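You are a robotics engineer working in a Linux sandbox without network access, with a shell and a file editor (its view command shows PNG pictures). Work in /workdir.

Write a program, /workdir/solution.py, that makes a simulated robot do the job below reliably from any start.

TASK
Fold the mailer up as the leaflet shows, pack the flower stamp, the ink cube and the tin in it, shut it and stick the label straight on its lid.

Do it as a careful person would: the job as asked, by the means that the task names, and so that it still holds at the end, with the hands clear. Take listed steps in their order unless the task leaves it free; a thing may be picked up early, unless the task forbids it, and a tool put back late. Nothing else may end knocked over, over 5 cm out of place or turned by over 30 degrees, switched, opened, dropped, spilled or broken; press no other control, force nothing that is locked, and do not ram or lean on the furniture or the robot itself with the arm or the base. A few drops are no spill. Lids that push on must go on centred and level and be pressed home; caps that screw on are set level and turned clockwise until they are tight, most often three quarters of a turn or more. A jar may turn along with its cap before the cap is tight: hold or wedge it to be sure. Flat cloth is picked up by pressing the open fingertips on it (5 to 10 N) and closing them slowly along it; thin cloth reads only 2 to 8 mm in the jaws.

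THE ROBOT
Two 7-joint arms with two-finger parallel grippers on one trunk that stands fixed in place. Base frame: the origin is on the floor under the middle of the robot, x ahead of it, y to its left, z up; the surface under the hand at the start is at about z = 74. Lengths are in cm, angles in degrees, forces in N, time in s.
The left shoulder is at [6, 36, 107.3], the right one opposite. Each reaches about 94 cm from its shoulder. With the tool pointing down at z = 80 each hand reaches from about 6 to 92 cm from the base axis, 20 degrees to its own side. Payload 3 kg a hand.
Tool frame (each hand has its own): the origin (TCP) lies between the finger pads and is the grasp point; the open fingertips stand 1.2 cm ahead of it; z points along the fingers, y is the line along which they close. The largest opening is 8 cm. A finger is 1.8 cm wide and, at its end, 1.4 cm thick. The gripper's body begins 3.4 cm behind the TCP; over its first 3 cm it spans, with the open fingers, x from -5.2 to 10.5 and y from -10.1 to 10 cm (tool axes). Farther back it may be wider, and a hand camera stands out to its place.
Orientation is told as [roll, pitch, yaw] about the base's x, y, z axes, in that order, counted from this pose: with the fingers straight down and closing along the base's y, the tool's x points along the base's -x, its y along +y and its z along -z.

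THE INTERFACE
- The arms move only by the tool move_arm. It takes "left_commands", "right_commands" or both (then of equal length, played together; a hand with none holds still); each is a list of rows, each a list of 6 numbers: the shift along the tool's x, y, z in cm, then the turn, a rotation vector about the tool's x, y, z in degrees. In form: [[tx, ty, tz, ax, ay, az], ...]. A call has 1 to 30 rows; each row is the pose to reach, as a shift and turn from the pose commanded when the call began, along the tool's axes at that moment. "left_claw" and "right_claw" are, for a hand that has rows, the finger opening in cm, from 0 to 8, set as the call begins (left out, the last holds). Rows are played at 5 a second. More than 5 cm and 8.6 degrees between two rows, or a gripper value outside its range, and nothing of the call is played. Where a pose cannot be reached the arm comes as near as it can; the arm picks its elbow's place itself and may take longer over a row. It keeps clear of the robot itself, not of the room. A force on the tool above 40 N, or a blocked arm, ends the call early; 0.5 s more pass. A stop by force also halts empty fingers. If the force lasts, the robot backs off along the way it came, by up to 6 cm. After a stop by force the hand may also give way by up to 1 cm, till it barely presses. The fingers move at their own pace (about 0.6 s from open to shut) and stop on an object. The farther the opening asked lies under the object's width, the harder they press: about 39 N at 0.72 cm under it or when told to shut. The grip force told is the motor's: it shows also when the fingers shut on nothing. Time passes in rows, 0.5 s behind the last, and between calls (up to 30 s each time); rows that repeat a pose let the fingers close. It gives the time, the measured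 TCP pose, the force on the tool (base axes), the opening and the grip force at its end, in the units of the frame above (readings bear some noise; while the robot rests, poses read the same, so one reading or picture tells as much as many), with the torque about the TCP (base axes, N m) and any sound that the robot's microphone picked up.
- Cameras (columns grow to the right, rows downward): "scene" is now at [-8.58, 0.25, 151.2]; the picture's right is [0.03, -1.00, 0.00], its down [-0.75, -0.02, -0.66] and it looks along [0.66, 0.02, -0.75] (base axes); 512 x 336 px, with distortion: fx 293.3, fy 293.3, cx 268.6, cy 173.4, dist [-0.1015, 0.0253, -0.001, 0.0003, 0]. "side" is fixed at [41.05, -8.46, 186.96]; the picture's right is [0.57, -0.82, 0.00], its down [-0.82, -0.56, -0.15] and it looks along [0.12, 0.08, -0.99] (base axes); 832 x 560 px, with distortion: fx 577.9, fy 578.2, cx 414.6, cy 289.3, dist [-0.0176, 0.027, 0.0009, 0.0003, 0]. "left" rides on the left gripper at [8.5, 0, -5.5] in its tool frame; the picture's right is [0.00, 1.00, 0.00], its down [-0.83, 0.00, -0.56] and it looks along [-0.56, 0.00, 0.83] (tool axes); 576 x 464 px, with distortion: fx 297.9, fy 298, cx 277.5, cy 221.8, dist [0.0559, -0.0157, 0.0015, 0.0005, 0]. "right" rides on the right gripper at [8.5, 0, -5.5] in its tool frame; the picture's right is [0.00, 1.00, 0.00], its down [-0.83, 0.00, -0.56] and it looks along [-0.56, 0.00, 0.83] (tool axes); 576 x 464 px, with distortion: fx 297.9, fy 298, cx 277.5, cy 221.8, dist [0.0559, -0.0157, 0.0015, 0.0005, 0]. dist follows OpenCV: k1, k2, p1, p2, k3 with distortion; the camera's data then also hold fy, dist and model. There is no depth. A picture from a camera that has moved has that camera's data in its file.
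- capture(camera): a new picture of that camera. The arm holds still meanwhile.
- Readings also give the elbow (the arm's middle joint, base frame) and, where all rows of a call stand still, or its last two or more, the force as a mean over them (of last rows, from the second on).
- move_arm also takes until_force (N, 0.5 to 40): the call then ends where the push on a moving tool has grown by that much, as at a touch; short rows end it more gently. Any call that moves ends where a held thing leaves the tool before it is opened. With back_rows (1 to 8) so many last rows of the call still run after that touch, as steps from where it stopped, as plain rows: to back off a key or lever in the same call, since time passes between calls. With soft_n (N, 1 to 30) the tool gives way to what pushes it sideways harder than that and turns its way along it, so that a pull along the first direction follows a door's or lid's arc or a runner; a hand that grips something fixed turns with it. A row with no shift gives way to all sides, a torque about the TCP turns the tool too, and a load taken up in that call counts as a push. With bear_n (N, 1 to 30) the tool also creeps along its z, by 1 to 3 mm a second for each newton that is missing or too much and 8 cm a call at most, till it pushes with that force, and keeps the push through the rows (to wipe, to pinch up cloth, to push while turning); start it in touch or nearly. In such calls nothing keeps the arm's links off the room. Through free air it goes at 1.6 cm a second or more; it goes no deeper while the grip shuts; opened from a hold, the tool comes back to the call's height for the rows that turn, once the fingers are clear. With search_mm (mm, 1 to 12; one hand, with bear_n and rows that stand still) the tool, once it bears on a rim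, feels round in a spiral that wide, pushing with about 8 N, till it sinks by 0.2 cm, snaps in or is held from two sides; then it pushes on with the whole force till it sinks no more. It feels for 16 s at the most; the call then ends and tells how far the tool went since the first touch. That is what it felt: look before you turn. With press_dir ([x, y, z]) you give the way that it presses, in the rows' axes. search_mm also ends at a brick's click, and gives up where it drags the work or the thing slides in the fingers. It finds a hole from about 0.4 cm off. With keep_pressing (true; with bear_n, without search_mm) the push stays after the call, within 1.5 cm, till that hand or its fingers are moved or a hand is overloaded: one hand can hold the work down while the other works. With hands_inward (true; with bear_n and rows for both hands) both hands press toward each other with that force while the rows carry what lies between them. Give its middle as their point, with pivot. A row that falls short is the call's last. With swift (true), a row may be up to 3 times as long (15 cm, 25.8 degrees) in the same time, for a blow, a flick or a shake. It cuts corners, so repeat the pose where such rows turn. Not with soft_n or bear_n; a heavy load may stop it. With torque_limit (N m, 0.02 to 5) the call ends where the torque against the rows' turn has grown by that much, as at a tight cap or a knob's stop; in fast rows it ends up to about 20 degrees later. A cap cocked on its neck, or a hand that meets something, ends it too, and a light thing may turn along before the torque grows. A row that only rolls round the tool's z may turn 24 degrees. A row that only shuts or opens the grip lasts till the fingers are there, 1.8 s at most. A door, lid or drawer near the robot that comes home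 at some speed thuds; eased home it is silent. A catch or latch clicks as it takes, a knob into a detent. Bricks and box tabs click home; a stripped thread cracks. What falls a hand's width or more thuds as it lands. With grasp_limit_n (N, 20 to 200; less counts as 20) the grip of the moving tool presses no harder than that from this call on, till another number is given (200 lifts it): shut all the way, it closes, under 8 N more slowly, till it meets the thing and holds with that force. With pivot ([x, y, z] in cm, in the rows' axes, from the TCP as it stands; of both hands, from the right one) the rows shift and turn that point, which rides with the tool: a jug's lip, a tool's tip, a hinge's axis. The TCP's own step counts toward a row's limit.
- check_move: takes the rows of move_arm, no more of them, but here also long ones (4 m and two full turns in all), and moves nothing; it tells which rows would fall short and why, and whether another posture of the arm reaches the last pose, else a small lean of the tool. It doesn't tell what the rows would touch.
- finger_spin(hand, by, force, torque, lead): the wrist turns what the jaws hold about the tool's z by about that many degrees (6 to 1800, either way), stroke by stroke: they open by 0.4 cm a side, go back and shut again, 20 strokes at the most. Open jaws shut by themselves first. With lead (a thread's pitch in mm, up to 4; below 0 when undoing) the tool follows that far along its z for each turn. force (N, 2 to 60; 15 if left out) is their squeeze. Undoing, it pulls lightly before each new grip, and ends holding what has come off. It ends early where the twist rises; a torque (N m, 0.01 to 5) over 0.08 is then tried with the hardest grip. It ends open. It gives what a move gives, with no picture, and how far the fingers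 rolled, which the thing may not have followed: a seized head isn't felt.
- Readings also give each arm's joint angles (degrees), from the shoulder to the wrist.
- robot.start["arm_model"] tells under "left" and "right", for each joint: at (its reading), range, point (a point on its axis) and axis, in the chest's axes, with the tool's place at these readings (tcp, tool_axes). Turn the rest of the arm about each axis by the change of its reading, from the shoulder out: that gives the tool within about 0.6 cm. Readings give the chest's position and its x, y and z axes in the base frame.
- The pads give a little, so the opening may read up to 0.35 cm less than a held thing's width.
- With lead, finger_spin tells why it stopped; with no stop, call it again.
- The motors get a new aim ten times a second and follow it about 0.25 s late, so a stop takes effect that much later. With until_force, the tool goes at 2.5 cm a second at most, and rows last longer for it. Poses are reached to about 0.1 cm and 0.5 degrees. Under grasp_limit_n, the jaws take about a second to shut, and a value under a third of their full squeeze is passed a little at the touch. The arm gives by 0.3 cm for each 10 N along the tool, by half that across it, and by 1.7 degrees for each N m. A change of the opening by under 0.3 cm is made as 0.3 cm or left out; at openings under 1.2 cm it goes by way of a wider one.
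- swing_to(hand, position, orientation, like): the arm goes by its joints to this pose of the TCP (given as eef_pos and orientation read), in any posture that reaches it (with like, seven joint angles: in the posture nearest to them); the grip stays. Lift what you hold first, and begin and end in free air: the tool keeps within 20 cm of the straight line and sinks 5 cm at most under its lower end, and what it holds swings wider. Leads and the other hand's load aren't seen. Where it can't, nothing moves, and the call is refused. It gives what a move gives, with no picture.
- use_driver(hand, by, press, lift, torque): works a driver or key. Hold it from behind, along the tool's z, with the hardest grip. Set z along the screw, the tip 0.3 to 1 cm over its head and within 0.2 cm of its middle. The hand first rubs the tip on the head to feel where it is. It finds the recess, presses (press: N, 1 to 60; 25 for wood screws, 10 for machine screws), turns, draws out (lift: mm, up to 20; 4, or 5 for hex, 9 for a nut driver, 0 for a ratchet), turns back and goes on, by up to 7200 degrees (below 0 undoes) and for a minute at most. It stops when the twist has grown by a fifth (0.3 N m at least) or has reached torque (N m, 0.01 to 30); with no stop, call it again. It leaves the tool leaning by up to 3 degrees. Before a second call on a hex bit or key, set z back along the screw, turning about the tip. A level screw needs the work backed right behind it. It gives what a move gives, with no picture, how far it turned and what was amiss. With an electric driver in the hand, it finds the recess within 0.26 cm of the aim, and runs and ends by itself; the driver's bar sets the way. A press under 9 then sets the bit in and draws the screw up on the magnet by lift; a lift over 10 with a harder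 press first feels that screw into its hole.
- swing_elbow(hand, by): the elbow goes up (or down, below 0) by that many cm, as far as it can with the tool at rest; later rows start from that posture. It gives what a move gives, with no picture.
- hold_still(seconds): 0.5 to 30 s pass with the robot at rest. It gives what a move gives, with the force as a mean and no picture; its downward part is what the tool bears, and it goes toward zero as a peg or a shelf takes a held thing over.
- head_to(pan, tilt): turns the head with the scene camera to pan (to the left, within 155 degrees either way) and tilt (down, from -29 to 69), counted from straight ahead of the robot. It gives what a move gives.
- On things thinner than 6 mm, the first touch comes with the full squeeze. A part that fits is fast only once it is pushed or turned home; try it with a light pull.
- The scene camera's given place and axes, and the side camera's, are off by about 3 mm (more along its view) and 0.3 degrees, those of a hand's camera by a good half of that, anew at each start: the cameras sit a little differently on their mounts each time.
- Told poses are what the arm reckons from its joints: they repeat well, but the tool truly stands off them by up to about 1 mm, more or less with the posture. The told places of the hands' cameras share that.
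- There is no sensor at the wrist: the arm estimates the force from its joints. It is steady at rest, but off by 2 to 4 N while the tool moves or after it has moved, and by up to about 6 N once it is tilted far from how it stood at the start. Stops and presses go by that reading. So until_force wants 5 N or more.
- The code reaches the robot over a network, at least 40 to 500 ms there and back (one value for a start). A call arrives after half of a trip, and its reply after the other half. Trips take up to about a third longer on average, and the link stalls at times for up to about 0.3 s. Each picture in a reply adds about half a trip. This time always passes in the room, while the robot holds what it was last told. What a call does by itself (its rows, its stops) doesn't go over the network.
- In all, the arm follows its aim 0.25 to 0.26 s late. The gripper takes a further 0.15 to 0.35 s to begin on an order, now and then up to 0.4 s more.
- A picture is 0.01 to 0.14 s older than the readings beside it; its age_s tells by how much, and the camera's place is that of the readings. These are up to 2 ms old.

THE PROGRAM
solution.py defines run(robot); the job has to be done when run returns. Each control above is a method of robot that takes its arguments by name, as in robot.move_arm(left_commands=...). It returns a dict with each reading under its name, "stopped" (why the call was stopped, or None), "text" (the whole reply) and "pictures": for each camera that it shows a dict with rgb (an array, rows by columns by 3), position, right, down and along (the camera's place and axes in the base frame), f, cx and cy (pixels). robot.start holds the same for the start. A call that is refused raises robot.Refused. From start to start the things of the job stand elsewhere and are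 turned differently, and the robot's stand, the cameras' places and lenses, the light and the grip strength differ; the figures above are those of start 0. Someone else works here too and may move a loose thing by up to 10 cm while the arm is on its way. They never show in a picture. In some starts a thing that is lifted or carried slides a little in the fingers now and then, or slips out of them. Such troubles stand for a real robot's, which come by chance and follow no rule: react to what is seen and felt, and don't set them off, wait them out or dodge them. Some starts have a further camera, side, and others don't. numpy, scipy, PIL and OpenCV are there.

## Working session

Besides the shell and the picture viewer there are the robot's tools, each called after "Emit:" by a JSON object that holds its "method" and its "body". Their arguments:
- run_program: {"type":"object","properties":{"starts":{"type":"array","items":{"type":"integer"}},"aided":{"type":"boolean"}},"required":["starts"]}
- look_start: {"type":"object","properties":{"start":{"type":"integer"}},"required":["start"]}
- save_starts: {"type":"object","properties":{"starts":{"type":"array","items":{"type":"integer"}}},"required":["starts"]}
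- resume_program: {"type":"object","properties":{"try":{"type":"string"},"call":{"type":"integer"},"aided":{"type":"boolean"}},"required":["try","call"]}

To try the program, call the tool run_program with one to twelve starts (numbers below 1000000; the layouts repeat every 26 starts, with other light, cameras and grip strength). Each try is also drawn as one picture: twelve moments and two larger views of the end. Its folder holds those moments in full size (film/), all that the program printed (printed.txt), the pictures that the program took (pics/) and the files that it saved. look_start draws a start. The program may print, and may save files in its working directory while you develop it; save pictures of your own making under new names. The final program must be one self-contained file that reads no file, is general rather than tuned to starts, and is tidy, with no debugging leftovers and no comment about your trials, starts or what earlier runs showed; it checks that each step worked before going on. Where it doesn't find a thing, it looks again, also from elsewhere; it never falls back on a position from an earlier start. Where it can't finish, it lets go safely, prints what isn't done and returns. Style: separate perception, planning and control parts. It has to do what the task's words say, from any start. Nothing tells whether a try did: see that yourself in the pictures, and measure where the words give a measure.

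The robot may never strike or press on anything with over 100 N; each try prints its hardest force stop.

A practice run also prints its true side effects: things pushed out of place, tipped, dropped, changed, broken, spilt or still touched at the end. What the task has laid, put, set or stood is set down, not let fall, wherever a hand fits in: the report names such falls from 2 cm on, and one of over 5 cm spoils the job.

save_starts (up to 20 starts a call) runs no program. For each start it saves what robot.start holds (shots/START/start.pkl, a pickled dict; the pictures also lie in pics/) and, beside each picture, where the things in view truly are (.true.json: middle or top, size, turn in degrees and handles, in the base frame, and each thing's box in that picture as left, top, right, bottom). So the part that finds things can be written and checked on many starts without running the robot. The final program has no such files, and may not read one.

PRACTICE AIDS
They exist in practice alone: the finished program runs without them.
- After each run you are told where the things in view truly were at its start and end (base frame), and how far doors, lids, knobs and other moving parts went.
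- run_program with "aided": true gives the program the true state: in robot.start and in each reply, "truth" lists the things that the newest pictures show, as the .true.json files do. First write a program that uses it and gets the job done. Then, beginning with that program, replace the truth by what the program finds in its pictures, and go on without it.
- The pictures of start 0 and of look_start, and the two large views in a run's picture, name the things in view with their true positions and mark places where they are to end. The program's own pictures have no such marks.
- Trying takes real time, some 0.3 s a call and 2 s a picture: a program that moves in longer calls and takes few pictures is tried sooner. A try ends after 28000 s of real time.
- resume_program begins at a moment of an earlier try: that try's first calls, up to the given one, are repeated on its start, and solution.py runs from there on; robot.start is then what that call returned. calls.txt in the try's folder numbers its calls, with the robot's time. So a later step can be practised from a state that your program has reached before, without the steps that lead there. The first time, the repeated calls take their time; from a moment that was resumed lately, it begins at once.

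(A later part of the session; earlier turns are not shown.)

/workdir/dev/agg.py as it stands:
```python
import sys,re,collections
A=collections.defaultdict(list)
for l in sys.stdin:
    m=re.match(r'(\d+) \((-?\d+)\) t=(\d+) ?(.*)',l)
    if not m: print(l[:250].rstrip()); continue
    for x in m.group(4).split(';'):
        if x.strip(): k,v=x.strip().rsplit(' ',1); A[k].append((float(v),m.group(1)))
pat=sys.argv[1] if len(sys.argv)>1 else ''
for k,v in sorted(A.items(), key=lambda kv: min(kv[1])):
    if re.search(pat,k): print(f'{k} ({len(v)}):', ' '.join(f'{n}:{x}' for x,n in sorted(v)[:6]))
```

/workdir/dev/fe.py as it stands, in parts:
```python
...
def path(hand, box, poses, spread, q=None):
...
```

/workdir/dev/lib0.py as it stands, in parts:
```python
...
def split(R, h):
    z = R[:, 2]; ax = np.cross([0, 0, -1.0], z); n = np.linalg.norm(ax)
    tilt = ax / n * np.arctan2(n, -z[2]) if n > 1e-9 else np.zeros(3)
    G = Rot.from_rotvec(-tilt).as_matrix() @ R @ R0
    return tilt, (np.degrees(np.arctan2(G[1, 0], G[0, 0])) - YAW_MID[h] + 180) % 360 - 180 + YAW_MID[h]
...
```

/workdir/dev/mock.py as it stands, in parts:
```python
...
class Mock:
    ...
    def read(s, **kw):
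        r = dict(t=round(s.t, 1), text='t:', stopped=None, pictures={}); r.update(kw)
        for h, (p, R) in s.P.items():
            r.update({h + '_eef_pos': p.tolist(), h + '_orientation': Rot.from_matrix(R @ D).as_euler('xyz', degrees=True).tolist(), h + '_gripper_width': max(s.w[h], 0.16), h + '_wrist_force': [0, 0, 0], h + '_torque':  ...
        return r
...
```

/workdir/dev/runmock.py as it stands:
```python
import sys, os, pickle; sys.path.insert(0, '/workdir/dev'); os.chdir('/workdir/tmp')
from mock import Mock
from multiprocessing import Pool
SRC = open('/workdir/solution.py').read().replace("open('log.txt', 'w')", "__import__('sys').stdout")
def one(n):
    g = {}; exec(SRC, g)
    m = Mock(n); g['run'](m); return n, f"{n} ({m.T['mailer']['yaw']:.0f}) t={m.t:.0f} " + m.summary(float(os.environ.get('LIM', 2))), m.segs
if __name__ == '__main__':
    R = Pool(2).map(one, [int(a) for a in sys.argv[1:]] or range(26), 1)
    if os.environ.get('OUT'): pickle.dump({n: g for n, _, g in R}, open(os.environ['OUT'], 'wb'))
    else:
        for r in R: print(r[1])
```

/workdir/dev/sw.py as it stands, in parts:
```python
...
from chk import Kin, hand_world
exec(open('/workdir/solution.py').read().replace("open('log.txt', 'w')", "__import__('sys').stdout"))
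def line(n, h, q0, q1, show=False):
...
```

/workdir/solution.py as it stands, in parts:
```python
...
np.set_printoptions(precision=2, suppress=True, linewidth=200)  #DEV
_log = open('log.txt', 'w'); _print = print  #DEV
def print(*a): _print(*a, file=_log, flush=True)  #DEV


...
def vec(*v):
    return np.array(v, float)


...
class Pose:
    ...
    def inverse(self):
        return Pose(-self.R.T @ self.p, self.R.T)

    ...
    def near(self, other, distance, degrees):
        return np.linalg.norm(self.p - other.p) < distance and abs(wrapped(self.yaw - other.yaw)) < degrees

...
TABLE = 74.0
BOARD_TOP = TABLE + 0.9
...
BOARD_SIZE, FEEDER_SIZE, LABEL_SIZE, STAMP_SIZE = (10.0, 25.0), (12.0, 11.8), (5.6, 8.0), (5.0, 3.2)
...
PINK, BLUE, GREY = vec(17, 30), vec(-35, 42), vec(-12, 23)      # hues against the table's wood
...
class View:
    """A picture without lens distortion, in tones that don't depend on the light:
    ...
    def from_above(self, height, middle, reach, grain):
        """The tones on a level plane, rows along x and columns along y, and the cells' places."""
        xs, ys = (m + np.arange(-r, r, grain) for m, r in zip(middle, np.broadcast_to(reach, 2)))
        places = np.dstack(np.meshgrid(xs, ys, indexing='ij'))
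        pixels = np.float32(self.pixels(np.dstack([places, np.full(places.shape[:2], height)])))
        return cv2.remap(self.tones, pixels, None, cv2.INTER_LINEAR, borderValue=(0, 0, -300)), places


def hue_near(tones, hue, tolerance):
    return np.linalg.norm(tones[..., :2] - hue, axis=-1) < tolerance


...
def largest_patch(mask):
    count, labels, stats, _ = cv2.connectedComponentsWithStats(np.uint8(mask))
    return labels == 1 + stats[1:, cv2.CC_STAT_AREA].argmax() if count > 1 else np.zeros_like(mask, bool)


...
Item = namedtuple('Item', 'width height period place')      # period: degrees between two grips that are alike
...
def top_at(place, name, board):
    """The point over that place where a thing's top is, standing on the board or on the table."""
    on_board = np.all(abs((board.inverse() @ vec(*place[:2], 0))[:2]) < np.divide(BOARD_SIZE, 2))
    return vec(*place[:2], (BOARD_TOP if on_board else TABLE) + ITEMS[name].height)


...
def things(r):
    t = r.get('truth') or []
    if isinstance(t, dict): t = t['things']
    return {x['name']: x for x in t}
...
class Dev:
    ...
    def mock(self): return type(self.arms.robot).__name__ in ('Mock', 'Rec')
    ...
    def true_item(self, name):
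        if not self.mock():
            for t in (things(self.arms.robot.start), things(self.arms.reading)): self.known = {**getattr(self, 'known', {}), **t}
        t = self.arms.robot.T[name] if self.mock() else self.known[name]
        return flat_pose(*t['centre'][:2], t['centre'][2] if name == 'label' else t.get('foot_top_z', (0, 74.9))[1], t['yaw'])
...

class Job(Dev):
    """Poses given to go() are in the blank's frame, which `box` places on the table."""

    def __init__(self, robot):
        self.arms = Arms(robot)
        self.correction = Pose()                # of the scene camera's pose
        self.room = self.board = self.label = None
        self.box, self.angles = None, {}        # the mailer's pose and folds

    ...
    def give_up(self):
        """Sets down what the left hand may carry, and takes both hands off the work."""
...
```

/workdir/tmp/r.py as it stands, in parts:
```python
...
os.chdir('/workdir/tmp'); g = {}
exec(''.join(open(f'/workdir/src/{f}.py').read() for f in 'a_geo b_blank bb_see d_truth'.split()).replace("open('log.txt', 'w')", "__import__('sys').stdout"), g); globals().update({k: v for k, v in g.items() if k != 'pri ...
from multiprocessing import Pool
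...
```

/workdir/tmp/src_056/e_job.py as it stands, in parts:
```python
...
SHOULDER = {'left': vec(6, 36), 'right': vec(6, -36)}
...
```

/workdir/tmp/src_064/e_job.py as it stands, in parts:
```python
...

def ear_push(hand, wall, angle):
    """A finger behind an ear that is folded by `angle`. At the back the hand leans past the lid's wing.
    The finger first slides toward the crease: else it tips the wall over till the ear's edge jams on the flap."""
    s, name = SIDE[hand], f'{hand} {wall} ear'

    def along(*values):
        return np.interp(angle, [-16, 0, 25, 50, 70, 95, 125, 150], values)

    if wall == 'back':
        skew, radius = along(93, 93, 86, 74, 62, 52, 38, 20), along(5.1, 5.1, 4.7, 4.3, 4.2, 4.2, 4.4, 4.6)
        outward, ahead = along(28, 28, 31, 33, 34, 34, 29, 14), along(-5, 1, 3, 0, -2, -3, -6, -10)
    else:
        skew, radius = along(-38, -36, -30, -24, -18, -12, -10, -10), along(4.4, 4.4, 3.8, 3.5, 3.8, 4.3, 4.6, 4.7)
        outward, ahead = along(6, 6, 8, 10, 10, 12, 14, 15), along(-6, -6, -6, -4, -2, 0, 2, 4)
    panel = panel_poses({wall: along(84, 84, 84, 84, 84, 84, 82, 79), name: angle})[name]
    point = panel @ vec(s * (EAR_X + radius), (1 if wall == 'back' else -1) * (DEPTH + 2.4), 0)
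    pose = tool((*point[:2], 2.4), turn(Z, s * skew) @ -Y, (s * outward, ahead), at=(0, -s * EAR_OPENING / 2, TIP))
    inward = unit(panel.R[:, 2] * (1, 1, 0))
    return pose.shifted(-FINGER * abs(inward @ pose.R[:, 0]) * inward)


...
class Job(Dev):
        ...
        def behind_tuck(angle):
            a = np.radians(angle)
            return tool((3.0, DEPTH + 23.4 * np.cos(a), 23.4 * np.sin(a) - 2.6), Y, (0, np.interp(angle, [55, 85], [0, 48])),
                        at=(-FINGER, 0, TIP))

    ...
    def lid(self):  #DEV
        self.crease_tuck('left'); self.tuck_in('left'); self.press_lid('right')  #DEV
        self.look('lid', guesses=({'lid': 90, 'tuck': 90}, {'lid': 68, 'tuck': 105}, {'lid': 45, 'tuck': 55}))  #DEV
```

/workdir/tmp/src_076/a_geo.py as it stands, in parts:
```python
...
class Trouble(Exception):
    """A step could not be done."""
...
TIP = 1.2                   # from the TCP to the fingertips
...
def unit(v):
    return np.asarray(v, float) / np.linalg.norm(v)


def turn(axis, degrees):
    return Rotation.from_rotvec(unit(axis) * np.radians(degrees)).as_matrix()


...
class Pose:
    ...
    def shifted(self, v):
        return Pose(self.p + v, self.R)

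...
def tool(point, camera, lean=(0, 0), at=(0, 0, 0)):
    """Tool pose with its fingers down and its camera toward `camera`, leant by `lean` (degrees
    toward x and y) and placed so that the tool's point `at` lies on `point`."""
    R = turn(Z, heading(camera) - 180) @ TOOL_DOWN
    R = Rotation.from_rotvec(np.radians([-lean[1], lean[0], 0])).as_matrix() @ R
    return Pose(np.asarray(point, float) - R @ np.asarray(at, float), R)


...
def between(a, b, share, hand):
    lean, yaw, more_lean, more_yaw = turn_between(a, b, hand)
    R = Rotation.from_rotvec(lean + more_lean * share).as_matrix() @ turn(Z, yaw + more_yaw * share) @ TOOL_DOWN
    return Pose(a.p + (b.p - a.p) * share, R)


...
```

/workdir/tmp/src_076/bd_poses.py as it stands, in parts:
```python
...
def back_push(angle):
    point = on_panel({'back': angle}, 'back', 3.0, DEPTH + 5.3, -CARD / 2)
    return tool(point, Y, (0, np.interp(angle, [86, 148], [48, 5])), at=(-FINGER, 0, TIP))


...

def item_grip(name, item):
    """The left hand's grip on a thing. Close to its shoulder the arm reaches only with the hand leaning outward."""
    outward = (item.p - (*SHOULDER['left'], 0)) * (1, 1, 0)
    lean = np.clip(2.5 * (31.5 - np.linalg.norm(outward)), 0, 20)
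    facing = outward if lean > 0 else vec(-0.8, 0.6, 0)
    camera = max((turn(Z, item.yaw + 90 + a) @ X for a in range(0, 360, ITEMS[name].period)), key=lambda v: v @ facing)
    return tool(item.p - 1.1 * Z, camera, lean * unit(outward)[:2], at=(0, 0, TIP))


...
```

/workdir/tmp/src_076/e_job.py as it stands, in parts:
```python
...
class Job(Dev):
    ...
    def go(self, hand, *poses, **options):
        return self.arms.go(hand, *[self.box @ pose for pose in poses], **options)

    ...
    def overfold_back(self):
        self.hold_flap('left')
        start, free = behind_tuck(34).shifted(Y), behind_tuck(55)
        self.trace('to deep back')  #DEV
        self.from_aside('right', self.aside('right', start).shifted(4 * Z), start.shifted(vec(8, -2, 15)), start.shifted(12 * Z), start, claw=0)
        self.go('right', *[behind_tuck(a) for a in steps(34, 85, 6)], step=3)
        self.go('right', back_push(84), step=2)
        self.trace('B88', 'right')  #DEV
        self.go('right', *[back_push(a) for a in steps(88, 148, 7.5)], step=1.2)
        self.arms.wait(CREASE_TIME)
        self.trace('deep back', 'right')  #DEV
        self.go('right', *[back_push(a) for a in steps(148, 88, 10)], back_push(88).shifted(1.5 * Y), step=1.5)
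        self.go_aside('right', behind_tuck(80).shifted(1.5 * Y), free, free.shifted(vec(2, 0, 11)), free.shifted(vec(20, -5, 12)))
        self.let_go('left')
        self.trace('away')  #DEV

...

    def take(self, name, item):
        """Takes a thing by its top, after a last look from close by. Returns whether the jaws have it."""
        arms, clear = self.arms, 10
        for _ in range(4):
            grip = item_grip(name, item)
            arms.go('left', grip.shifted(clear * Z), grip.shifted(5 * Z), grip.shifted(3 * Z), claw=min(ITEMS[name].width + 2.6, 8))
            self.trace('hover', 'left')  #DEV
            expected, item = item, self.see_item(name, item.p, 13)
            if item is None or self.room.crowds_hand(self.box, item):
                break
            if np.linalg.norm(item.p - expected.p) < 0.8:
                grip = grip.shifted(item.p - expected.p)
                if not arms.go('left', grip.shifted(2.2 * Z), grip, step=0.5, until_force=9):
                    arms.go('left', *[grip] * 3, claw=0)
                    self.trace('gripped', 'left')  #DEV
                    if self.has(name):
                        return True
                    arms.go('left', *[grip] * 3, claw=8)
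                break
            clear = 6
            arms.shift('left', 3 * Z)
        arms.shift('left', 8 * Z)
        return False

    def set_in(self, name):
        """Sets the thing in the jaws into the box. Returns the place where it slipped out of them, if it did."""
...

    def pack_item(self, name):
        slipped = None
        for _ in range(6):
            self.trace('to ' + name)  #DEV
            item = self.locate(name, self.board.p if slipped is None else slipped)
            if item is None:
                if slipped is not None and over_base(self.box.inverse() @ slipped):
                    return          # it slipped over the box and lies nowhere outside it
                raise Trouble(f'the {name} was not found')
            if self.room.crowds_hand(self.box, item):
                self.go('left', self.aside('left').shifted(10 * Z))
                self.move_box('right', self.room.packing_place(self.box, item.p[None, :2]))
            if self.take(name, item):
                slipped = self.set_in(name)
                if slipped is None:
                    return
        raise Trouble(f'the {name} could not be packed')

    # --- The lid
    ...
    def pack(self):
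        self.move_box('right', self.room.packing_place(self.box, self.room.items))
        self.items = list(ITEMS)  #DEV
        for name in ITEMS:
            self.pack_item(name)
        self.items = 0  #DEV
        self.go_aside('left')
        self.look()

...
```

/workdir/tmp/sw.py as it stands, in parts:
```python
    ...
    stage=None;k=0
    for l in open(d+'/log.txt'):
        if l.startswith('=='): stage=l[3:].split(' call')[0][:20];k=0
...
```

View /workdir/tmp/a.png

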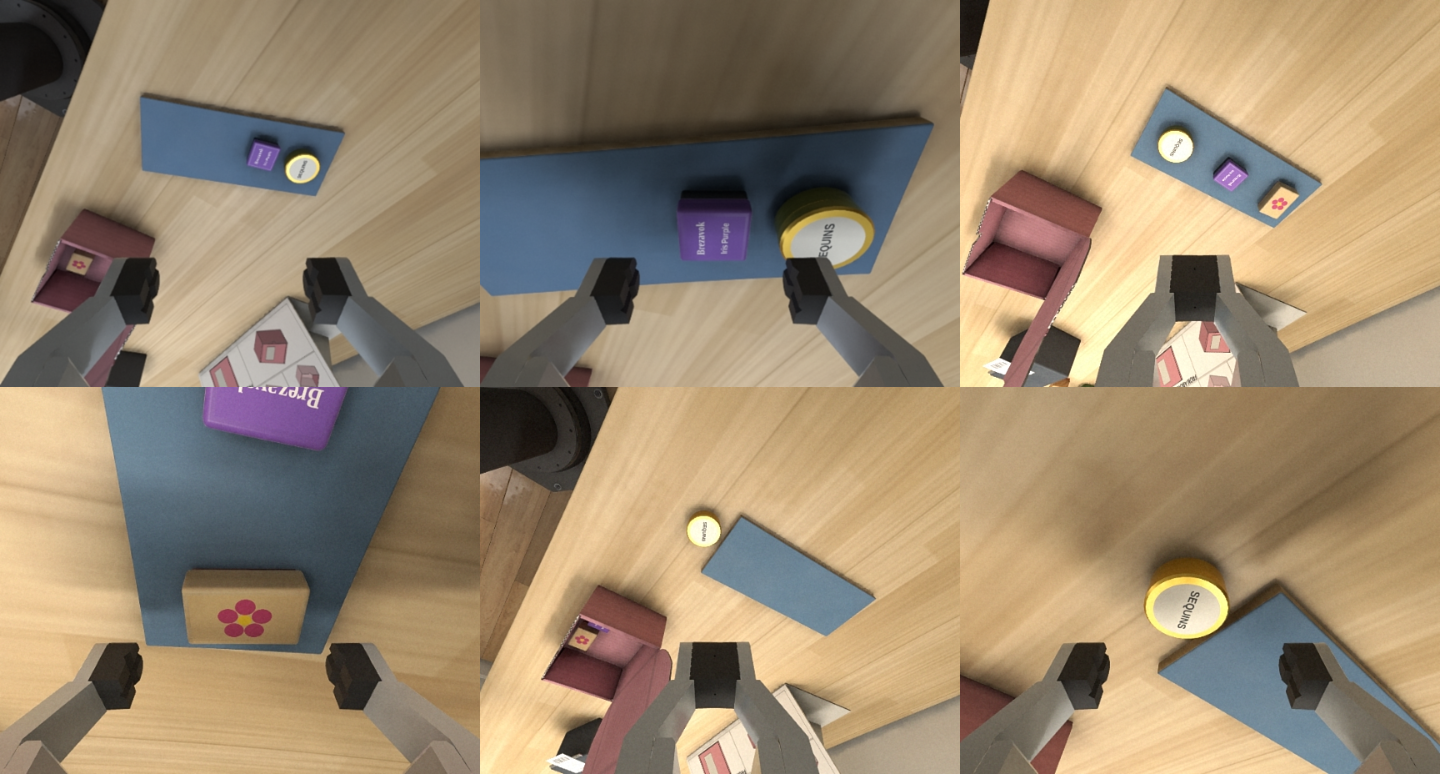

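```bash
cd /workdir; python3 - <<'E'
import sys; sys.path.insert(0,'dev'); from sub import sub
sub('bb_see', '''def find_item(view, name, near, reach):
    """The pose of a thing's top, looked for round a point at the height of that top."""
''', '''def shows_board_under(view, point):
    tones, places = view.from_above(BOARD_TOP, point[:2], 10, 0.2)
    blue = places[cv2.erode(np.uint8(hue_near(tones, BLUE, 14) & (tones[..., 2] > -150)), np.ones((5, 5))) > 0]
    return len(blue) > 50 and cv2.pointPolygonTest(cv2.convexHull(np.float32(blue)), point[:2].tolist(), False) > 0


def find_item(view, name, near, reach):
    """The pose of a thing's top. The thing stands on the board or on the table."""
    item = find_top(view, name, vec(*near[:2], BOARD_TOP + ITEMS[name].height), reach)
    if item is None or shows_board_under(view, item.p):
        return item
    return find_top(view, name, vec(*item.p[:2], TABLE + ITEMS[name].height), 6)


def find_top(view, name, near, reach):
    """The pose of a thing's top, looked for round a point at the height of that top."""
''')
sub('bb_see', '''Fit = namedtuple(''', '''Item = namedtuple('Item', 'width height period place')      # period: degrees between two grips that are alike
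ITEMS = {'flower stamp': Item(5.0, 1.8, 180, (2.2, -3.05)),
         'ink cube': Item(3.4, 1.8, 90, (-3.1, -3.05)),
         'tin': Item(4.4, 1.7, 10, (-0.8, 1.35))}
Fit = namedtuple(''')
sub('bd_poses', '''Item = namedtuple('Item', 'width height period place')      # period: degrees between two grips that are alike
ITEMS = {'flower stamp': Item(5.0, 1.8, 180, (2.2, -3.05)),
         'ink cube': Item(3.4, 1.8, 90, (-3.1, -3.05)),
         'tin': Item(4.4, 1.7, 10, (-0.8, 1.35))}
''', '')
sub('bd_poses', '''def top_at(place, name, board):
    """The point over that place where a thing's top is, standing on the board or on the table."""
    on_board = np.all(abs((board.inverse() @ vec(*place[:2], 0))[:2]) < np.divide(BOARD_SIZE, 2))
    return vec(*place[:2], (BOARD_TOP if on_board else TABLE) + ITEMS[name].height)


''', '')
sub('e_job', '''        """The pose of a thing's top, as the left hand's camera sees it on the board or on the table."""
        if self.mock(): return self.true_item(name)  #DEV
        view = self.view('left')
        item = find_item(view, name, top_at(near, name, self.board), reach)
        item = item and find_item(view, name, top_at(item.p, name, self.board), 6)
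''', '''        if self.mock(): return self.true_item(name)  #DEV
        item = find_item(self.view('left'), name, near, reach)
''')
E
./build all
cat > dev/items.py <<'E'
import glob, pickle, os, re, sys
os.chdir('/workdir/tmp'); g = {}; exec(open('/workdir/solution.py').read().replace("open('log.txt', 'w')", "__import__('sys').stdout"), g); globals().update(g)
from multiprocessing import Pool
def one(d):
    out = []
    for n, name in re.findall(r'see (\d+) (tin|ink cube|flower stamp)', open(d + '/log.txt').read()):
        f = f'{d}/v{int(n):02d}_left.pkl'
        if not os.path.exists(f): continue
        v = pickle.load(open(f, 'rb')); T = things(v); t = T.get(name)
        if not t: continue
        view = View(v['pic']); it = find_item(view, name, np.array(t['centre']) + (1, 1, 0), 13)
        z = t['centre'][2] + ITEMS[name].height / 2
        out.append((d[-12:], n, name, None if it is None else (it.p - (*t['centre'][:2], z)).round(2), round(z, 1), t['tilt']))
    return out
R = sum(Pool(2).map(one, sorted(sum((glob.glob(f'/workdir/runs/{r}_*') for r in sys.argv[1:]), [])), 1), [])
print(len(R), 'views;', sum(r[4] < 76.2 for r in R), 'on the table')
for r in R:
    if r[3] is None or np.linalg.norm(r[3]) > 0.55: print(r)
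E
time OMP_NUM_THREADS=1 python3 dev/items.py 067 068 069 070 071 072 076
```

```text
258 views; 2 on the table
('/067_start56', '25', 'ink cube', array([-0.4,  0.4,  0. ]), 76.7, 0)
('070_start102', '26', 'ink cube', array([-0.6, -0.1,  0. ]), 76.7, 0)
('070_start117', '24', 'ink cube', array([-0.6, -0.1,  0. ]), 76.7, 0)
('/070_start79', '23', 'ink cube', array([-0.5,  0.3,  0. ]), 76.7, 0)
('/070_start79', '24', 'ink cube', array([-0.4,  0.4,  0. ]), 76.7, 0)
('/070_start79', '26', 'tin', array([-0.5 ,  0.3 ,  0.05]), 76.5, 0)
('/070_start86', '26', 'ink cube', array([-0.7, -0.1,  0. ]), 76.7, 0)
('072_start138', '23', 'ink cube', array([-0.4,  0.5,  0. ]), 76.7, 0)
('072_start138', '24', 'ink cube', array([-0.8, -0. ,  0. ]), 76.7, 0)
('072_start138', '26', 'tin', array([-0.6 ,  0.2 ,  0.05]), 76.5, 0)
('072_start140', '24', 'ink cube', array([-0.6,  0.1,  0. ]), 76.7, 0)
('072_start143', '26', 'ink cube', array([-0.6,  0.5,  0. ]), 76.7, 0)
('072_start149', '30', 'ink cube', array([-0.3,  0.1, -0.5]), 76.3, 18)
('072_start149', '32', 'ink cube', array([-0.3,  0.1, -0.5]), 76.3, 18)
('072_start153', '22', 'flower stamp', array([-0.6,  0.1,  0. ]), 76.7, 0)
('076_start182', '23', 'ink cube', array([-0.3,  0.5,  0. ]), 76.7, 0)
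('076_start182', '25', 'tin', array([-0.4 ,  0.4 ,  0.05]), 76.5, 0)
('076_start188', '20', 'flower stamp', array([-0.4,  0.5,  0. ]), 76.7, 0)
('076_start188', '21', 'flower stamp', array([-0.5,  0.4,  0. ]), 76.7, 0)
('076_start188', '23', 'ink cube', array([-0.4,  0.4,  0. ]), 76.7, 0)
('076_start188', '24', 'ink cube', array([-0.5,  0.5,  0. ]), 76.7, 0)
('076_start188', '27', 'tin', array([-0.6 ,  0.2 ,  0.05]), 76.5, 0)
('076_start190', '25', 'ink cube', array([-0.5,  0.3,  0. ]), 76.7, 0)
('076_start194', '23', 'ink cube', array([-0.3,  0.5,  0. ]), 76.7, 0)
('076_start206', '26', 'ink cube', array([-0.6, -0.1,  0. ]), 76.7, 0)
real	0m10.529s
user	0m18.845s
sys	0m0.856s
```

```bash
cd /workdir; python3 - <<'E'
import sys; sys.path.insert(0,'dev'); from sub import sub
sub('bd_poses', '''def item_grip(name, item):
    """The left hand's grip on a thing. Close to its shoulder the arm reaches only with the hand leaning outward."""
    outward = (item.p - (*SHOULDER['left'], 0)) * (1, 1, 0)
    lean = np.clip(2.5 * (31.5 - np.linalg.norm(outward)), 0, 20)
    facing = outward if lean > 0 else vec(-0.8, 0.6, 0)
    camera = max((turn(Z, item.yaw + 90 + a) @ X for a in range(0, 360, ITEMS[name].period)), key=lambda v: v @ facing)
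    return tool(item.p - 1.1 * Z, camera, lean * unit(outward)[:2], at=(0, 0, TIP))
''', '''def item_grip(name, item, crosswise):
    """The left hand's easiest grip on a thing or, if the thing allows it, the one crosswise to that.
    Close to its shoulder the arm reaches only with the hand leaning outward."""
    outward = (item.p - (*SHOULDER['left'], 0)) * (1, 1, 0)
    lean = np.clip(2.5 * (31.5 - np.linalg.norm(outward)), 0, 20)
    facing = outward if lean > 0 else vec(-0.8, 0.6, 0)
    cameras = sorted((turn(Z, item.yaw + 90 + a) @ X for a in range(0, 360, ITEMS[name].period)), key=lambda v: -v @ facing)
    across = [camera for camera in cameras if crosswise and abs(camera @ cameras[0]) < 0.3]
    return tool(item.p - 1.1 * Z, (across or cameras)[0], lean * unit(outward)[:2], at=(0, 0, TIP))
''')
sub('e_job', '''    def take(self, name, item):''', '''    def take(self, name, item, crosswise):''')
sub('e_job', '''grip = item_grip(name, item)''', '''grip = item_grip(name, item, crosswise)''')
sub('e_job', '''    def pack_item(self, name):
        slipped = None
        for _ in range(6):
''', '''    def pack_item(self, name):
        """Returns whether the thing could be packed. A neighbour may be in a finger's way, so a second grip is tried."""
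        slipped, misses = None, 0
        for _ in range(6):
''')
sub('e_job', '''                    return          # it slipped''', '''                    return True     # it slipped''')
sub('e_job', '''            if self.take(name, item):
                slipped = self.set_in(name)
                if slipped is None:
                    return
        raise Trouble(f'the {name} could not be packed')
''', '''            if self.take(name, item, crosswise=misses % 2):
                slipped = self.set_in(name)
                if slipped is None:
                    return True
            elif (misses := misses + 1) > 2:
                break
        return False
''')
sub('e_job', '''        for name in ITEMS:
            self.pack_item(name)
''', '''        for name in [name for name in ITEMS if not self.pack_item(name)]:       # its neighbours are out of the way by now
            if not self.pack_item(name):
                raise Trouble(f'the {name} could not be packed')
''')
sub('e_job', '''        self.go('right', back_push(84), step=2)
''', '''        self.go('right', *down_the_back(), step=2.4)
''')
sub('bd_poses', '''def ear_push(hand''', '''def down_the_back():
    """Slides the fingertips down behind the upright lid. They cross its creases aslant, or they would catch in them."""
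    zigzag = (0.1, -2.5), (0.3, 2), (0.86, -3.5), (1, 0)
    return [between(behind_tuck(85), back_push(84), share, 'right').shifted(x * X) for share, x in zigzag]


def ear_push(hand''')
E
python3 --version; grep -n "def pack_item" -A26 src/e_job.py; grep -h -B1 -A12 "SLIPPED" runs/076_start195/log.txt runs/072_start149/log.txt | cut -c1-200
```

```text
Python 3.13.15
640:    def pack_item(self, name):
641-        """Returns whether the thing could be packed. A neighbour may be in a finger's way, so a second grip is tried."""
642-        slipped, misses = None, 0
643-        for _ in range(6):
644-            self.trace('to ' + name)  #DEV
645-            item = self.locate(name, self.board.p if slipped is None else slipped)
646-            if item is None:
647-                if slipped is not None and over_base(self.box.inverse() @ slipped):
648-                    return True     # it slipped over the box and lies nowhere outside it
649-                raise Trouble(f'the {name} was not found')
650-            if self.room.crowds_hand(self.box, item):
651-                self.go('left', self.aside('left').shifted(10 * Z))
652-                self.move_box('right', self.room.packing_place(self.box, item.p[None, :2]))
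653-            if self.take(name, item, crosswise=misses % 2):
654-                slipped = self.set_in(name)
655-                if slipped is None:
656-                    return True
657-            elif (misses := misses + 1) > 2:
658-                break
659-        return False
660-
661-    # --- The lid
662-
663-    def sweep_wing(self, hand):
664-        """Sweeps a wing of the upright lid inward from the side, far enough to spring back square."""
665-        s, start, end = SIDE[hand], wing_push(hand, -25), wing_push(hand, 85)
666-        self.hold_wall(OTHER[hand])
   look 29 err [-0.18  0.21] 0.2 B=89/89
694 SLIPPED:tin[-26.3  -1.3   1.7]/0/-31 ink[-3.2 -2.8  1.1]/0/-179 flo[ 2.3 -2.8  1.1]/0/180 None  | l p=[-25.55  -2.75   5.81] F=[1.  0.3 0.9] w=0.0 q=[-81  34  63 150 -69  32  47]
696 to tin:tin[-26.3  -1.3   1.7]/0/-31 ink[-3.2 -2.8  1.1]/0/-179 flo[ 2.3 -2.8  1.1]/0/180 None 
   see 30 tin (array([-0.26,  0.1 ]), np.float64(24.0)) 
702 hover:tin[-26.3  -1.3   1.7]/0/-31 ink[-3.2 -2.8  1.1]/0/-179 flo[ 2.3 -2.8  1.1]/0/180 None  | l p=[-26.44  -1.55   5.58] F=[1.7 0.3 2.1] w=7.01 q=[-86  43  66 147 -75  40   4]
   see 31 tin (array([-0.26, -0.1 ]), np.float64(24.0)) 
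708 gripped:tin[-26.2  -1.5   1.8]/0/-31 ink[-3.2 -2.8  1.1]/0/-179 flo[ 2.3 -2.8  1.1]/0/180 None  | l p=[-26.26  -1.56   2.66] F=[1.3 1.5 1.4] w=4.27 q=[-80  45  60 145 -80  39   8]
710 beside:tin[-25.5  -3.4   4.7]/0/16 ink[-3.2 -2.8  1.1]/0/-179 flo[ 2.3 -2.8  1.1]/0/180 None  | l p=[-25.57  -3.47   5.62] F=[ 0.5 -0.5  2.4] w=4.27 q=[-83  36  65 151 -73  34  53]
   mismatch [0.066]
   look 32 err [-0.2   0.26] -0.1 B=90/89
719 opened:tin[-0.9  1.6  1. ]/0/16 ink[-3.1 -2.8  1.1]/0/-179 flo[ 2.3 -2.8  1.1]/0/-180 None  | l p=[-0.87  1.25  3.36] F=[ 0.3 -0.4  2.1] w=5.26 q=[-35  45  53 131 -81  37  88]
   mismatch [0.069]
   look 33 err [-0.17  0.22] 0.2 B=89/89
== move_box('right',job.room.plac call 301
--
   >> 651.7 c277 ['stopped in row 5 (left hand): the held thing left the tool; ']
652 SLIPPED:tin[-29.6 -13.1   1.7]/0/-17 ink[-19.2  -2.7   1.4]/18/-38 flo[ 2.4 -3.1  1.1]/0/0 None  | l p=[-17.17  -3.62   9.68] F=[1.4 2.6 0. ] w=0.0 q=[-68  45  79 150 -71  47  71]
656 to ink cube:tin[-29.6 -13.1   1.7]/0/-17 ink[-19.2  -2.7   1.4]/18/-38 flo[ 2.4 -3.1  1.1]/0/0 None 
   see 28 ink cube (array([0.05, 0.02]), np.float64(-1.0)) 
666 wall taken:tin[-29.6 -13.1   1.7]/0/-17 ink[-19.2  -2.7   1.4]/18/-38 flo[ 2.3 -3.   1.1]/0/0 None  | r p=[ 8.38 -0.95  5.73] F=[-0.1 -0.9  1.3] w=0.62 q=[-34  62  70 129 -79  58  86]
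672 slid:tin[-31.6 -17.1   1.7]/0/-17 ink[-21.3  -6.7   1.4]/18/-38 flo[ 2.3 -3.   1.1]/0/0 None  | r p=[29.   -0.33 22.07] F=[ 0.4 -0.   0.3] w=4.03 q=[-82  59  99 139 -62  72  54]
   mismatch [0.062]
   look 29 err [-0.02  0.08] -0.4 B=88/89
675 hover:tin[-31.6 -17.2   1.7]/0/-17 ink[-21.3  -6.8   1.4]/18/-38 flo[ 2.3 -3.   1.1]/0/0 None  | l p=[-21.31  -6.74   4.86] F=[ 1.4  3.  -0.5] w=6.02 q=[-66  54  70 147 -83  50  34]
   see 30 ink cube (array([-0.35,  0.12]), np.float64(-7.0)) 
679 to ink cube:tin[-31.6 -17.2   1.7]/0/-17 ink[-21.3  -6.8   1.4]/18/-38 flo[ 2.3 -3.   1.1]/0/0 None 
   see 31 ink cube (array([ 0.05, -0.08]), np.float64(-1.0)) 
684 hover:tin[-31.6 -17.2   1.7]/0/-17 ink[-21.3  -6.8   1.4]/18/-38 flo[ 2.3 -3.   1.1]/0/0 None  | l p=[-21.12  -6.7    4.93] F=[0.3 3.  1.6] w=6.02 q=[-64  51  69 147 -82  48  35]
   see 32 ink cube (array([-0.35,  0.12]), np.float64(-7.0)) 
```

```bash
cd /workdir; cat > src/_head.py <<'E'
"""Folds a mailer up, packs three things in it, shuts it and sticks a label on its lid.

The parts, in this order: geometry and a model of the blank; perception (finding things in pictures); planning
(where to work, the arms' postures, the hands' poses); control (the arms, and the steps of the job with their checks).
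Lengths are in cm, angles in degrees, forces in N.
"""
E
cat > src/z_final.py <<'E'


def run(robot):
    job = Job(robot)
    steps_left = {'fold the mailer': job.fold_mailer, 'pack it': job.pack, 'shut it': job.shut, 'stick the label on': job.stick_label}
    try:
        for name, step in list(steps_left.items()):
            step()
            del steps_left[name]
    except (Trouble, robot.Refused) as trouble:
        print(f'Stopped: {trouble}. Not done: {", ".join(steps_left)}.')
        with suppress(Trouble, robot.Refused):
            job.give_up()
    else:
        print('The mailer is folded, packed, shut and labelled.')
E
cat > final <<'E'
#!/usr/bin/env python3
import sys
text = ''.join(open(f'/workdir/src/{f}.py').read() for f in '_head a_geo b_blank bb_see bc_plan bd_poses c_ctrl e_job z_final'.split())
text = ''.join(l for l in text.splitlines(True) if not l.rstrip().endswith('#DEV')).replace('class Job(Dev):', 'class Job:')
open(sys.argv[1] if len(sys.argv) > 1 else '/workdir/solution.py', 'w').write(text)
E
chmod +x final; ./final tmp/final.py; wc tmp/final.py; python3 -m pyflakes tmp/final.py 2>&1 | head; python3 - <<'E'
import re, ast
t = open('/workdir/tmp/final.py').read(); tree = ast.parse(t)
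names = set()
for n in ast.walk(tree):
    if isinstance(n, (ast.FunctionDef, ast.ClassDef)): names.add(n.name)
for n in tree.body:
    if isinstance(n, ast.Assign):
        for m in ast.walk(n.targets[0]):
            if isinstance(m, ast.Name): names.add(m.id)
print('unused', [n for n in names if len(re.findall(r'\b' + n + r'\b', t)) < 2])
print('long', [(i + 1, len(l)) for i, l in enumerate(t.splitlines()) if len(l) > 130])
print([l for l in t.splitlines() if re.search(r'DEV|mock|trace|pickle|truth', l)])
for f in ast.walk(tree):
    if isinstance(f, ast.FunctionDef):
        st = {n.id for n in ast.walk(f) if isinstance(n, ast.Name) and isinstance(n.ctx, ast.Store)} | {a.arg for a in f.args.args}
        ld = {n.id for n in ast.walk(f) if isinstance(n, ast.Name) and isinstance(n.ctx, ast.Load)}
        if st - ld - {'_', 'self'}: print(f.name, st - ld - {'_', 'self'})
E
```

```text
 2010 11817 97732 tmp/final.py
python3.13: No module named pyflakes
unused ['largest_patch', '__matmul__', 'run']
long [(478, 132), (578, 141), (580, 136), (626, 131), (637, 132), (660, 131), (1276, 135), (1431, 139), (1506, 144), (1713, 132), (1840, 142), (1854, 140), (2000, 134)]
[]
```

```bash
cd /workdir; python3 - <<'E'
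import sys, re; sys.path.insert(0,'dev'); from sub import sub
sub('bb_see', '''def largest_patch(mask):
    count, labels, stats, _ = cv2.connectedComponentsWithStats(np.uint8(mask))
    return labels == 1 + stats[1:, cv2.CC_STAT_AREA].argmax() if count > 1 else np.zeros_like(mask, bool)


''', '')
E
./build survey "!job.see_board(); job.box=job.room.places()[1]; job.angles.update(back=90,front=88,lid=0); job.go_both({h:[job.aside(h)] for h in OUTWARD})" pack; OMP_NUM_THREADS=1 LIM=0.6 python3 dev/runmock.py | python3 dev/agg.py; echo; sed -i 's/crosswise=misses % 2/crosswise=1/' solution.py;  OMP_NUM_THREADS=1 LIM=0.6 python3 dev/runmock.py | python3 dev/agg.py; echo; ./build survey clear_board raise_front place_blank raise_back stand_walls; OMP_NUM_THREADS=1 LIM=1.5 python3 dev/runmock.py | python3 dev/agg.py "deep back|B88"; ./final tmp/final.py; awk 'length>130 {print FNR": "$0}' tmp/final.py
```

```text
to tin:l.FOLD (2): 19:-0.7 9:-0.7
hover:l.FOLD (3): 19:-0.4 9:-0.2 13:0.6
gripped:l.FOLD (3): 19:-0.4 9:-0.3 13:0.5
to flower stamp:l.FOLD (1): 13:-0.0
to ink cube:l.FOLD (1): 19:0.6

to tin:l.FOLD (2): 19:-0.7 9:-0.7
hover:l.FOLD (3): 19:-0.4 9:-0.2 13:0.6
gripped:l.FOLD (3): 19:-0.4 9:-0.3 13:0.5
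to flower stamp:l.FOLD (1): 13:-0.0
beside:l.j2 (2): 19:0.0 9:0.0
gripped:l.j2 (2): 9:0.0 19:0.1
opened:l.j2 (2): 9:0.2 19:0.3
to ink cube:l.FOLD (1): 19:0.6

473:     """The best fit from any of the guesses at the folds, the first being the likeliest. It searches round `box` if none is good."""
573:                  + 2 * over(self.edge + 7 - x) + over(x + 33 - self.leaflet) + 0.02 * (x - 46) ** 2 + 0.01 * (y + 3) ** 2 + 0.25 * abs(skew))
575:                   + 1.5 * over(34 - np.hypot(x - 11.5, abs(y) - 15)) + 3 * over(40 - x) + 3 * over(x - 50) + 2 * over(abs(y - 4) - 12.5)
621:         """The tool's pose, the elbow's height, and its spread: the degrees by which it is swung outward from its highest place."""
632:         """The joint angles, searched from `like`, that reach a pose and make wishes(joints, spread) small. Also the misfit left."""
655:             margins = np.array([*joints - self.low, *self.high - joints, joints[3] - 30, folded - joints[3], 2 * (72 - joints[0])])
1271:         self.box, self.angles, mismatch = track_mailer([self.view(camera) for camera in cameras], self.box, self.angles, free, guesses)
1426:         drawn = min((ahead, ahead / 2, 0 * ahead), key=lambda end: sum(self.room.crowding(self.box @ Pose(v)) for v in (end, end - ahead)))
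1501:         self.from_aside('right', self.aside('right', start).shifted(4 * Z), start.shifted(vec(8, -2, 15)), start.shifted(12 * Z), start, claw=0)
1708:             arms.go('left', grip.shifted(clear * Z), grip.shifted(5 * Z), grip.shifted(3 * Z), claw=min(ITEMS[name].width + 2.6, 8))
1835:         self.go('right', held.shifted(vec(1.8, 2, 6)), on_lid('right', 72).shifted(2.5 * Z), on_lid('right', 72), on_lid('right', 78), step=2)
1849:                 self.from_aside('right', on_lid('right', 55).shifted(vec(6, 0, 6)), *[on_lid('right', a) for a in steps(50, 78, 5)], claw=0)
1995:     steps_left = {'fold the mailer': job.fold_mailer, 'pack it': job.pack, 'shut it': job.shut, 'stick the label on': job.stick_label}
```

```bash
cd /workdir; ls; ls src; wc -l src/*; ./final tmp/final.py; awk 'length>130 {print FILENAME":"FNR": "$0}' tmp/final.py
```

```text
L
L2
S
T
build
dev
final
pics
runs
shots
solution.py
src
start0
tmp
_head.py
a_geo.py
b_blank.py
bb_see.py
bc_plan.py
bd_poses.py
c_ctrl.py
d_truth.py
e_job.py
z_final.py
z_run.py
     6 src/_head.py
   143 src/a_geo.py
    68 src/b_blank.py
   287 src/bb_see.py
   163 src/bc_plan.py
   331 src/bd_poses.py
   197 src/c_ctrl.py
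    72 src/d_truth.py
   921 src/e_job.py
    15 src/z_final.py
    18 src/z_run.py
  2221 total
tmp/final.py:473:     """The best fit from any of the guesses at the folds, the first being the likeliest. It searches round `box` if none is good."""
tmp/final.py:573:                  + 2 * over(self.edge + 7 - x) + over(x + 33 - self.leaflet) + 0.02 * (x - 46) ** 2 + 0.01 * (y + 3) ** 2 + 0.25 * abs(skew))
tmp/final.py:575:                   + 1.5 * over(34 - np.hypot(x - 11.5, abs(y) - 15)) + 3 * over(40 - x) + 3 * over(x - 50) + 2 * over(abs(y - 4) - 12.5)
tmp/final.py:621:         """The tool's pose, the elbow's height, and its spread: the degrees by which it is swung outward from its highest place."""
tmp/final.py:632:         """The joint angles, searched from `like`, that reach a pose and make wishes(joints, spread) small. Also the misfit left."""
tmp/final.py:655:             margins = np.array([*joints - self.low, *self.high - joints, joints[3] - 30, folded - joints[3], 2 * (72 - joints[0])])
tmp/final.py:1271:         self.box, self.angles, mismatch = track_mailer([self.view(camera) for camera in cameras], self.box, self.angles, free, guesses)
tmp/final.py:1426:         drawn = min((ahead, ahead / 2, 0 * ahead), key=lambda end: sum(self.room.crowding(self.box @ Pose(v)) for v in (end, end - ahead)))
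tmp/final.py:1501:         self.from_aside('right', self.aside('right', start).shifted(4 * Z), start.shifted(vec(8, -2, 15)), start.shifted(12 * Z), start, claw=0)
tmp/final.py:1708:             arms.go('left', grip.shifted(clear * Z), grip.shifted(5 * Z), grip.shifted(3 * Z), claw=min(ITEMS[name].width + 2.6, 8))
tmp/final.py:1835:         self.go('right', held.shifted(vec(1.8, 2, 6)), on_lid('right', 72).shifted(2.5 * Z), on_lid('right', 72), on_lid('right', 78), step=2)
tmp/final.py:1849:                 self.from_aside('right', on_lid('right', 55).shifted(vec(6, 0, 6)), *[on_lid('right', a) for a in steps(50, 78, 5)], claw=0)
tmp/final.py:1995:     steps_left = {'fold the mailer': job.fold_mailer, 'pack it': job.pack, 'shut it': job.shut, 'stick the label on': job.stick_label}
```

```bash
cd /workdir; cat build; echo ------; cat final; echo -----; cat dev/sub.py; echo ----; cat L2
```

```text
#!/usr/bin/env python3
import sys; sys.path.insert(0, '/workdir/dev')
from layouts import layout
S = {None: []}; keys = [None]
for a in sys.argv[1:]:
    if a[0] == '<':     # <run_start:call,run_start:call  following stages apply to these resumed moments
        keys = []
        for b in a[1:].split(','):
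            run, call = b.split(':'); st = [x for x in map(eval, open(f'/workdir/runs/{run}/states.txt')) if x[0] == int(call)][-1]
            t = [float(l.split()[1]) for l in open(f'/workdir/runs/{run}/calls.txt') if l.split()[0] == call][0]
            keys.append(t); S.setdefault(t, [f'!job.restore({st[0]}, {st[2]})'])
    elif a[0] == '@': keys = [int(n) for n in a[1:].split(',')]
    else:
        for k in keys: S.setdefault(k, []).extend("survey clear_board raise_front place_blank raise_back stand_walls fold_side('left') move_box('left',job.room.places()[1]) fold_side('right') pack move_box('right',job.room.places()[1]) fold_wing('right') fold_wing('left') shut_lid stick_label".split() if a == 'all' else [a])
C = {n: [*layout(n)['mailer']['centre'][:2], layout(n)['mailer']['yaw']] for n in S if type(n) is int}
open('/workdir/solution.py', 'w').write(''.join(open(f'/workdir/src/{f}.py').read() for f in 'a_geo b_blank bb_see bc_plan bd_poses c_ctrl d_truth e_job z_run'.split()) + f'STAGES = {S}\nCENTRES = {C}\n')
------
#!/usr/bin/env python3
import sys
text = ''.join(open(f'/workdir/src/{f}.py').read() for f in '_head a_geo b_blank bb_see bc_plan bd_poses c_ctrl e_job z_final'.split())
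text = ''.join(l for l in text.splitlines(True) if not l.rstrip().endswith('#DEV')).replace('class Job(Dev):', 'class Job:')
open(sys.argv[1] if len(sys.argv) > 1 else '/workdir/solution.py', 'w').write(text)
-----
def sub(f,a,b):
    f='/workdir/src/'+f+'.py'; t=open(f).read(); assert t.count(a)==1,(f,a,t.count(a)); open(f,'w').write(t.replace(a,b))
----
#!/bin/bash
# L2 run start [from-pattern]
sed -n "/${3:-==}/,\$p" runs/$1_start$2/log.txt | sed -E 's/ (Ro|Rt|Ri|Rfe|Rbe|Lfe|Lbe|Lo|Lt|Li|F|B)=(89|90|91)//g' | cut -c1-${W:-200}
```

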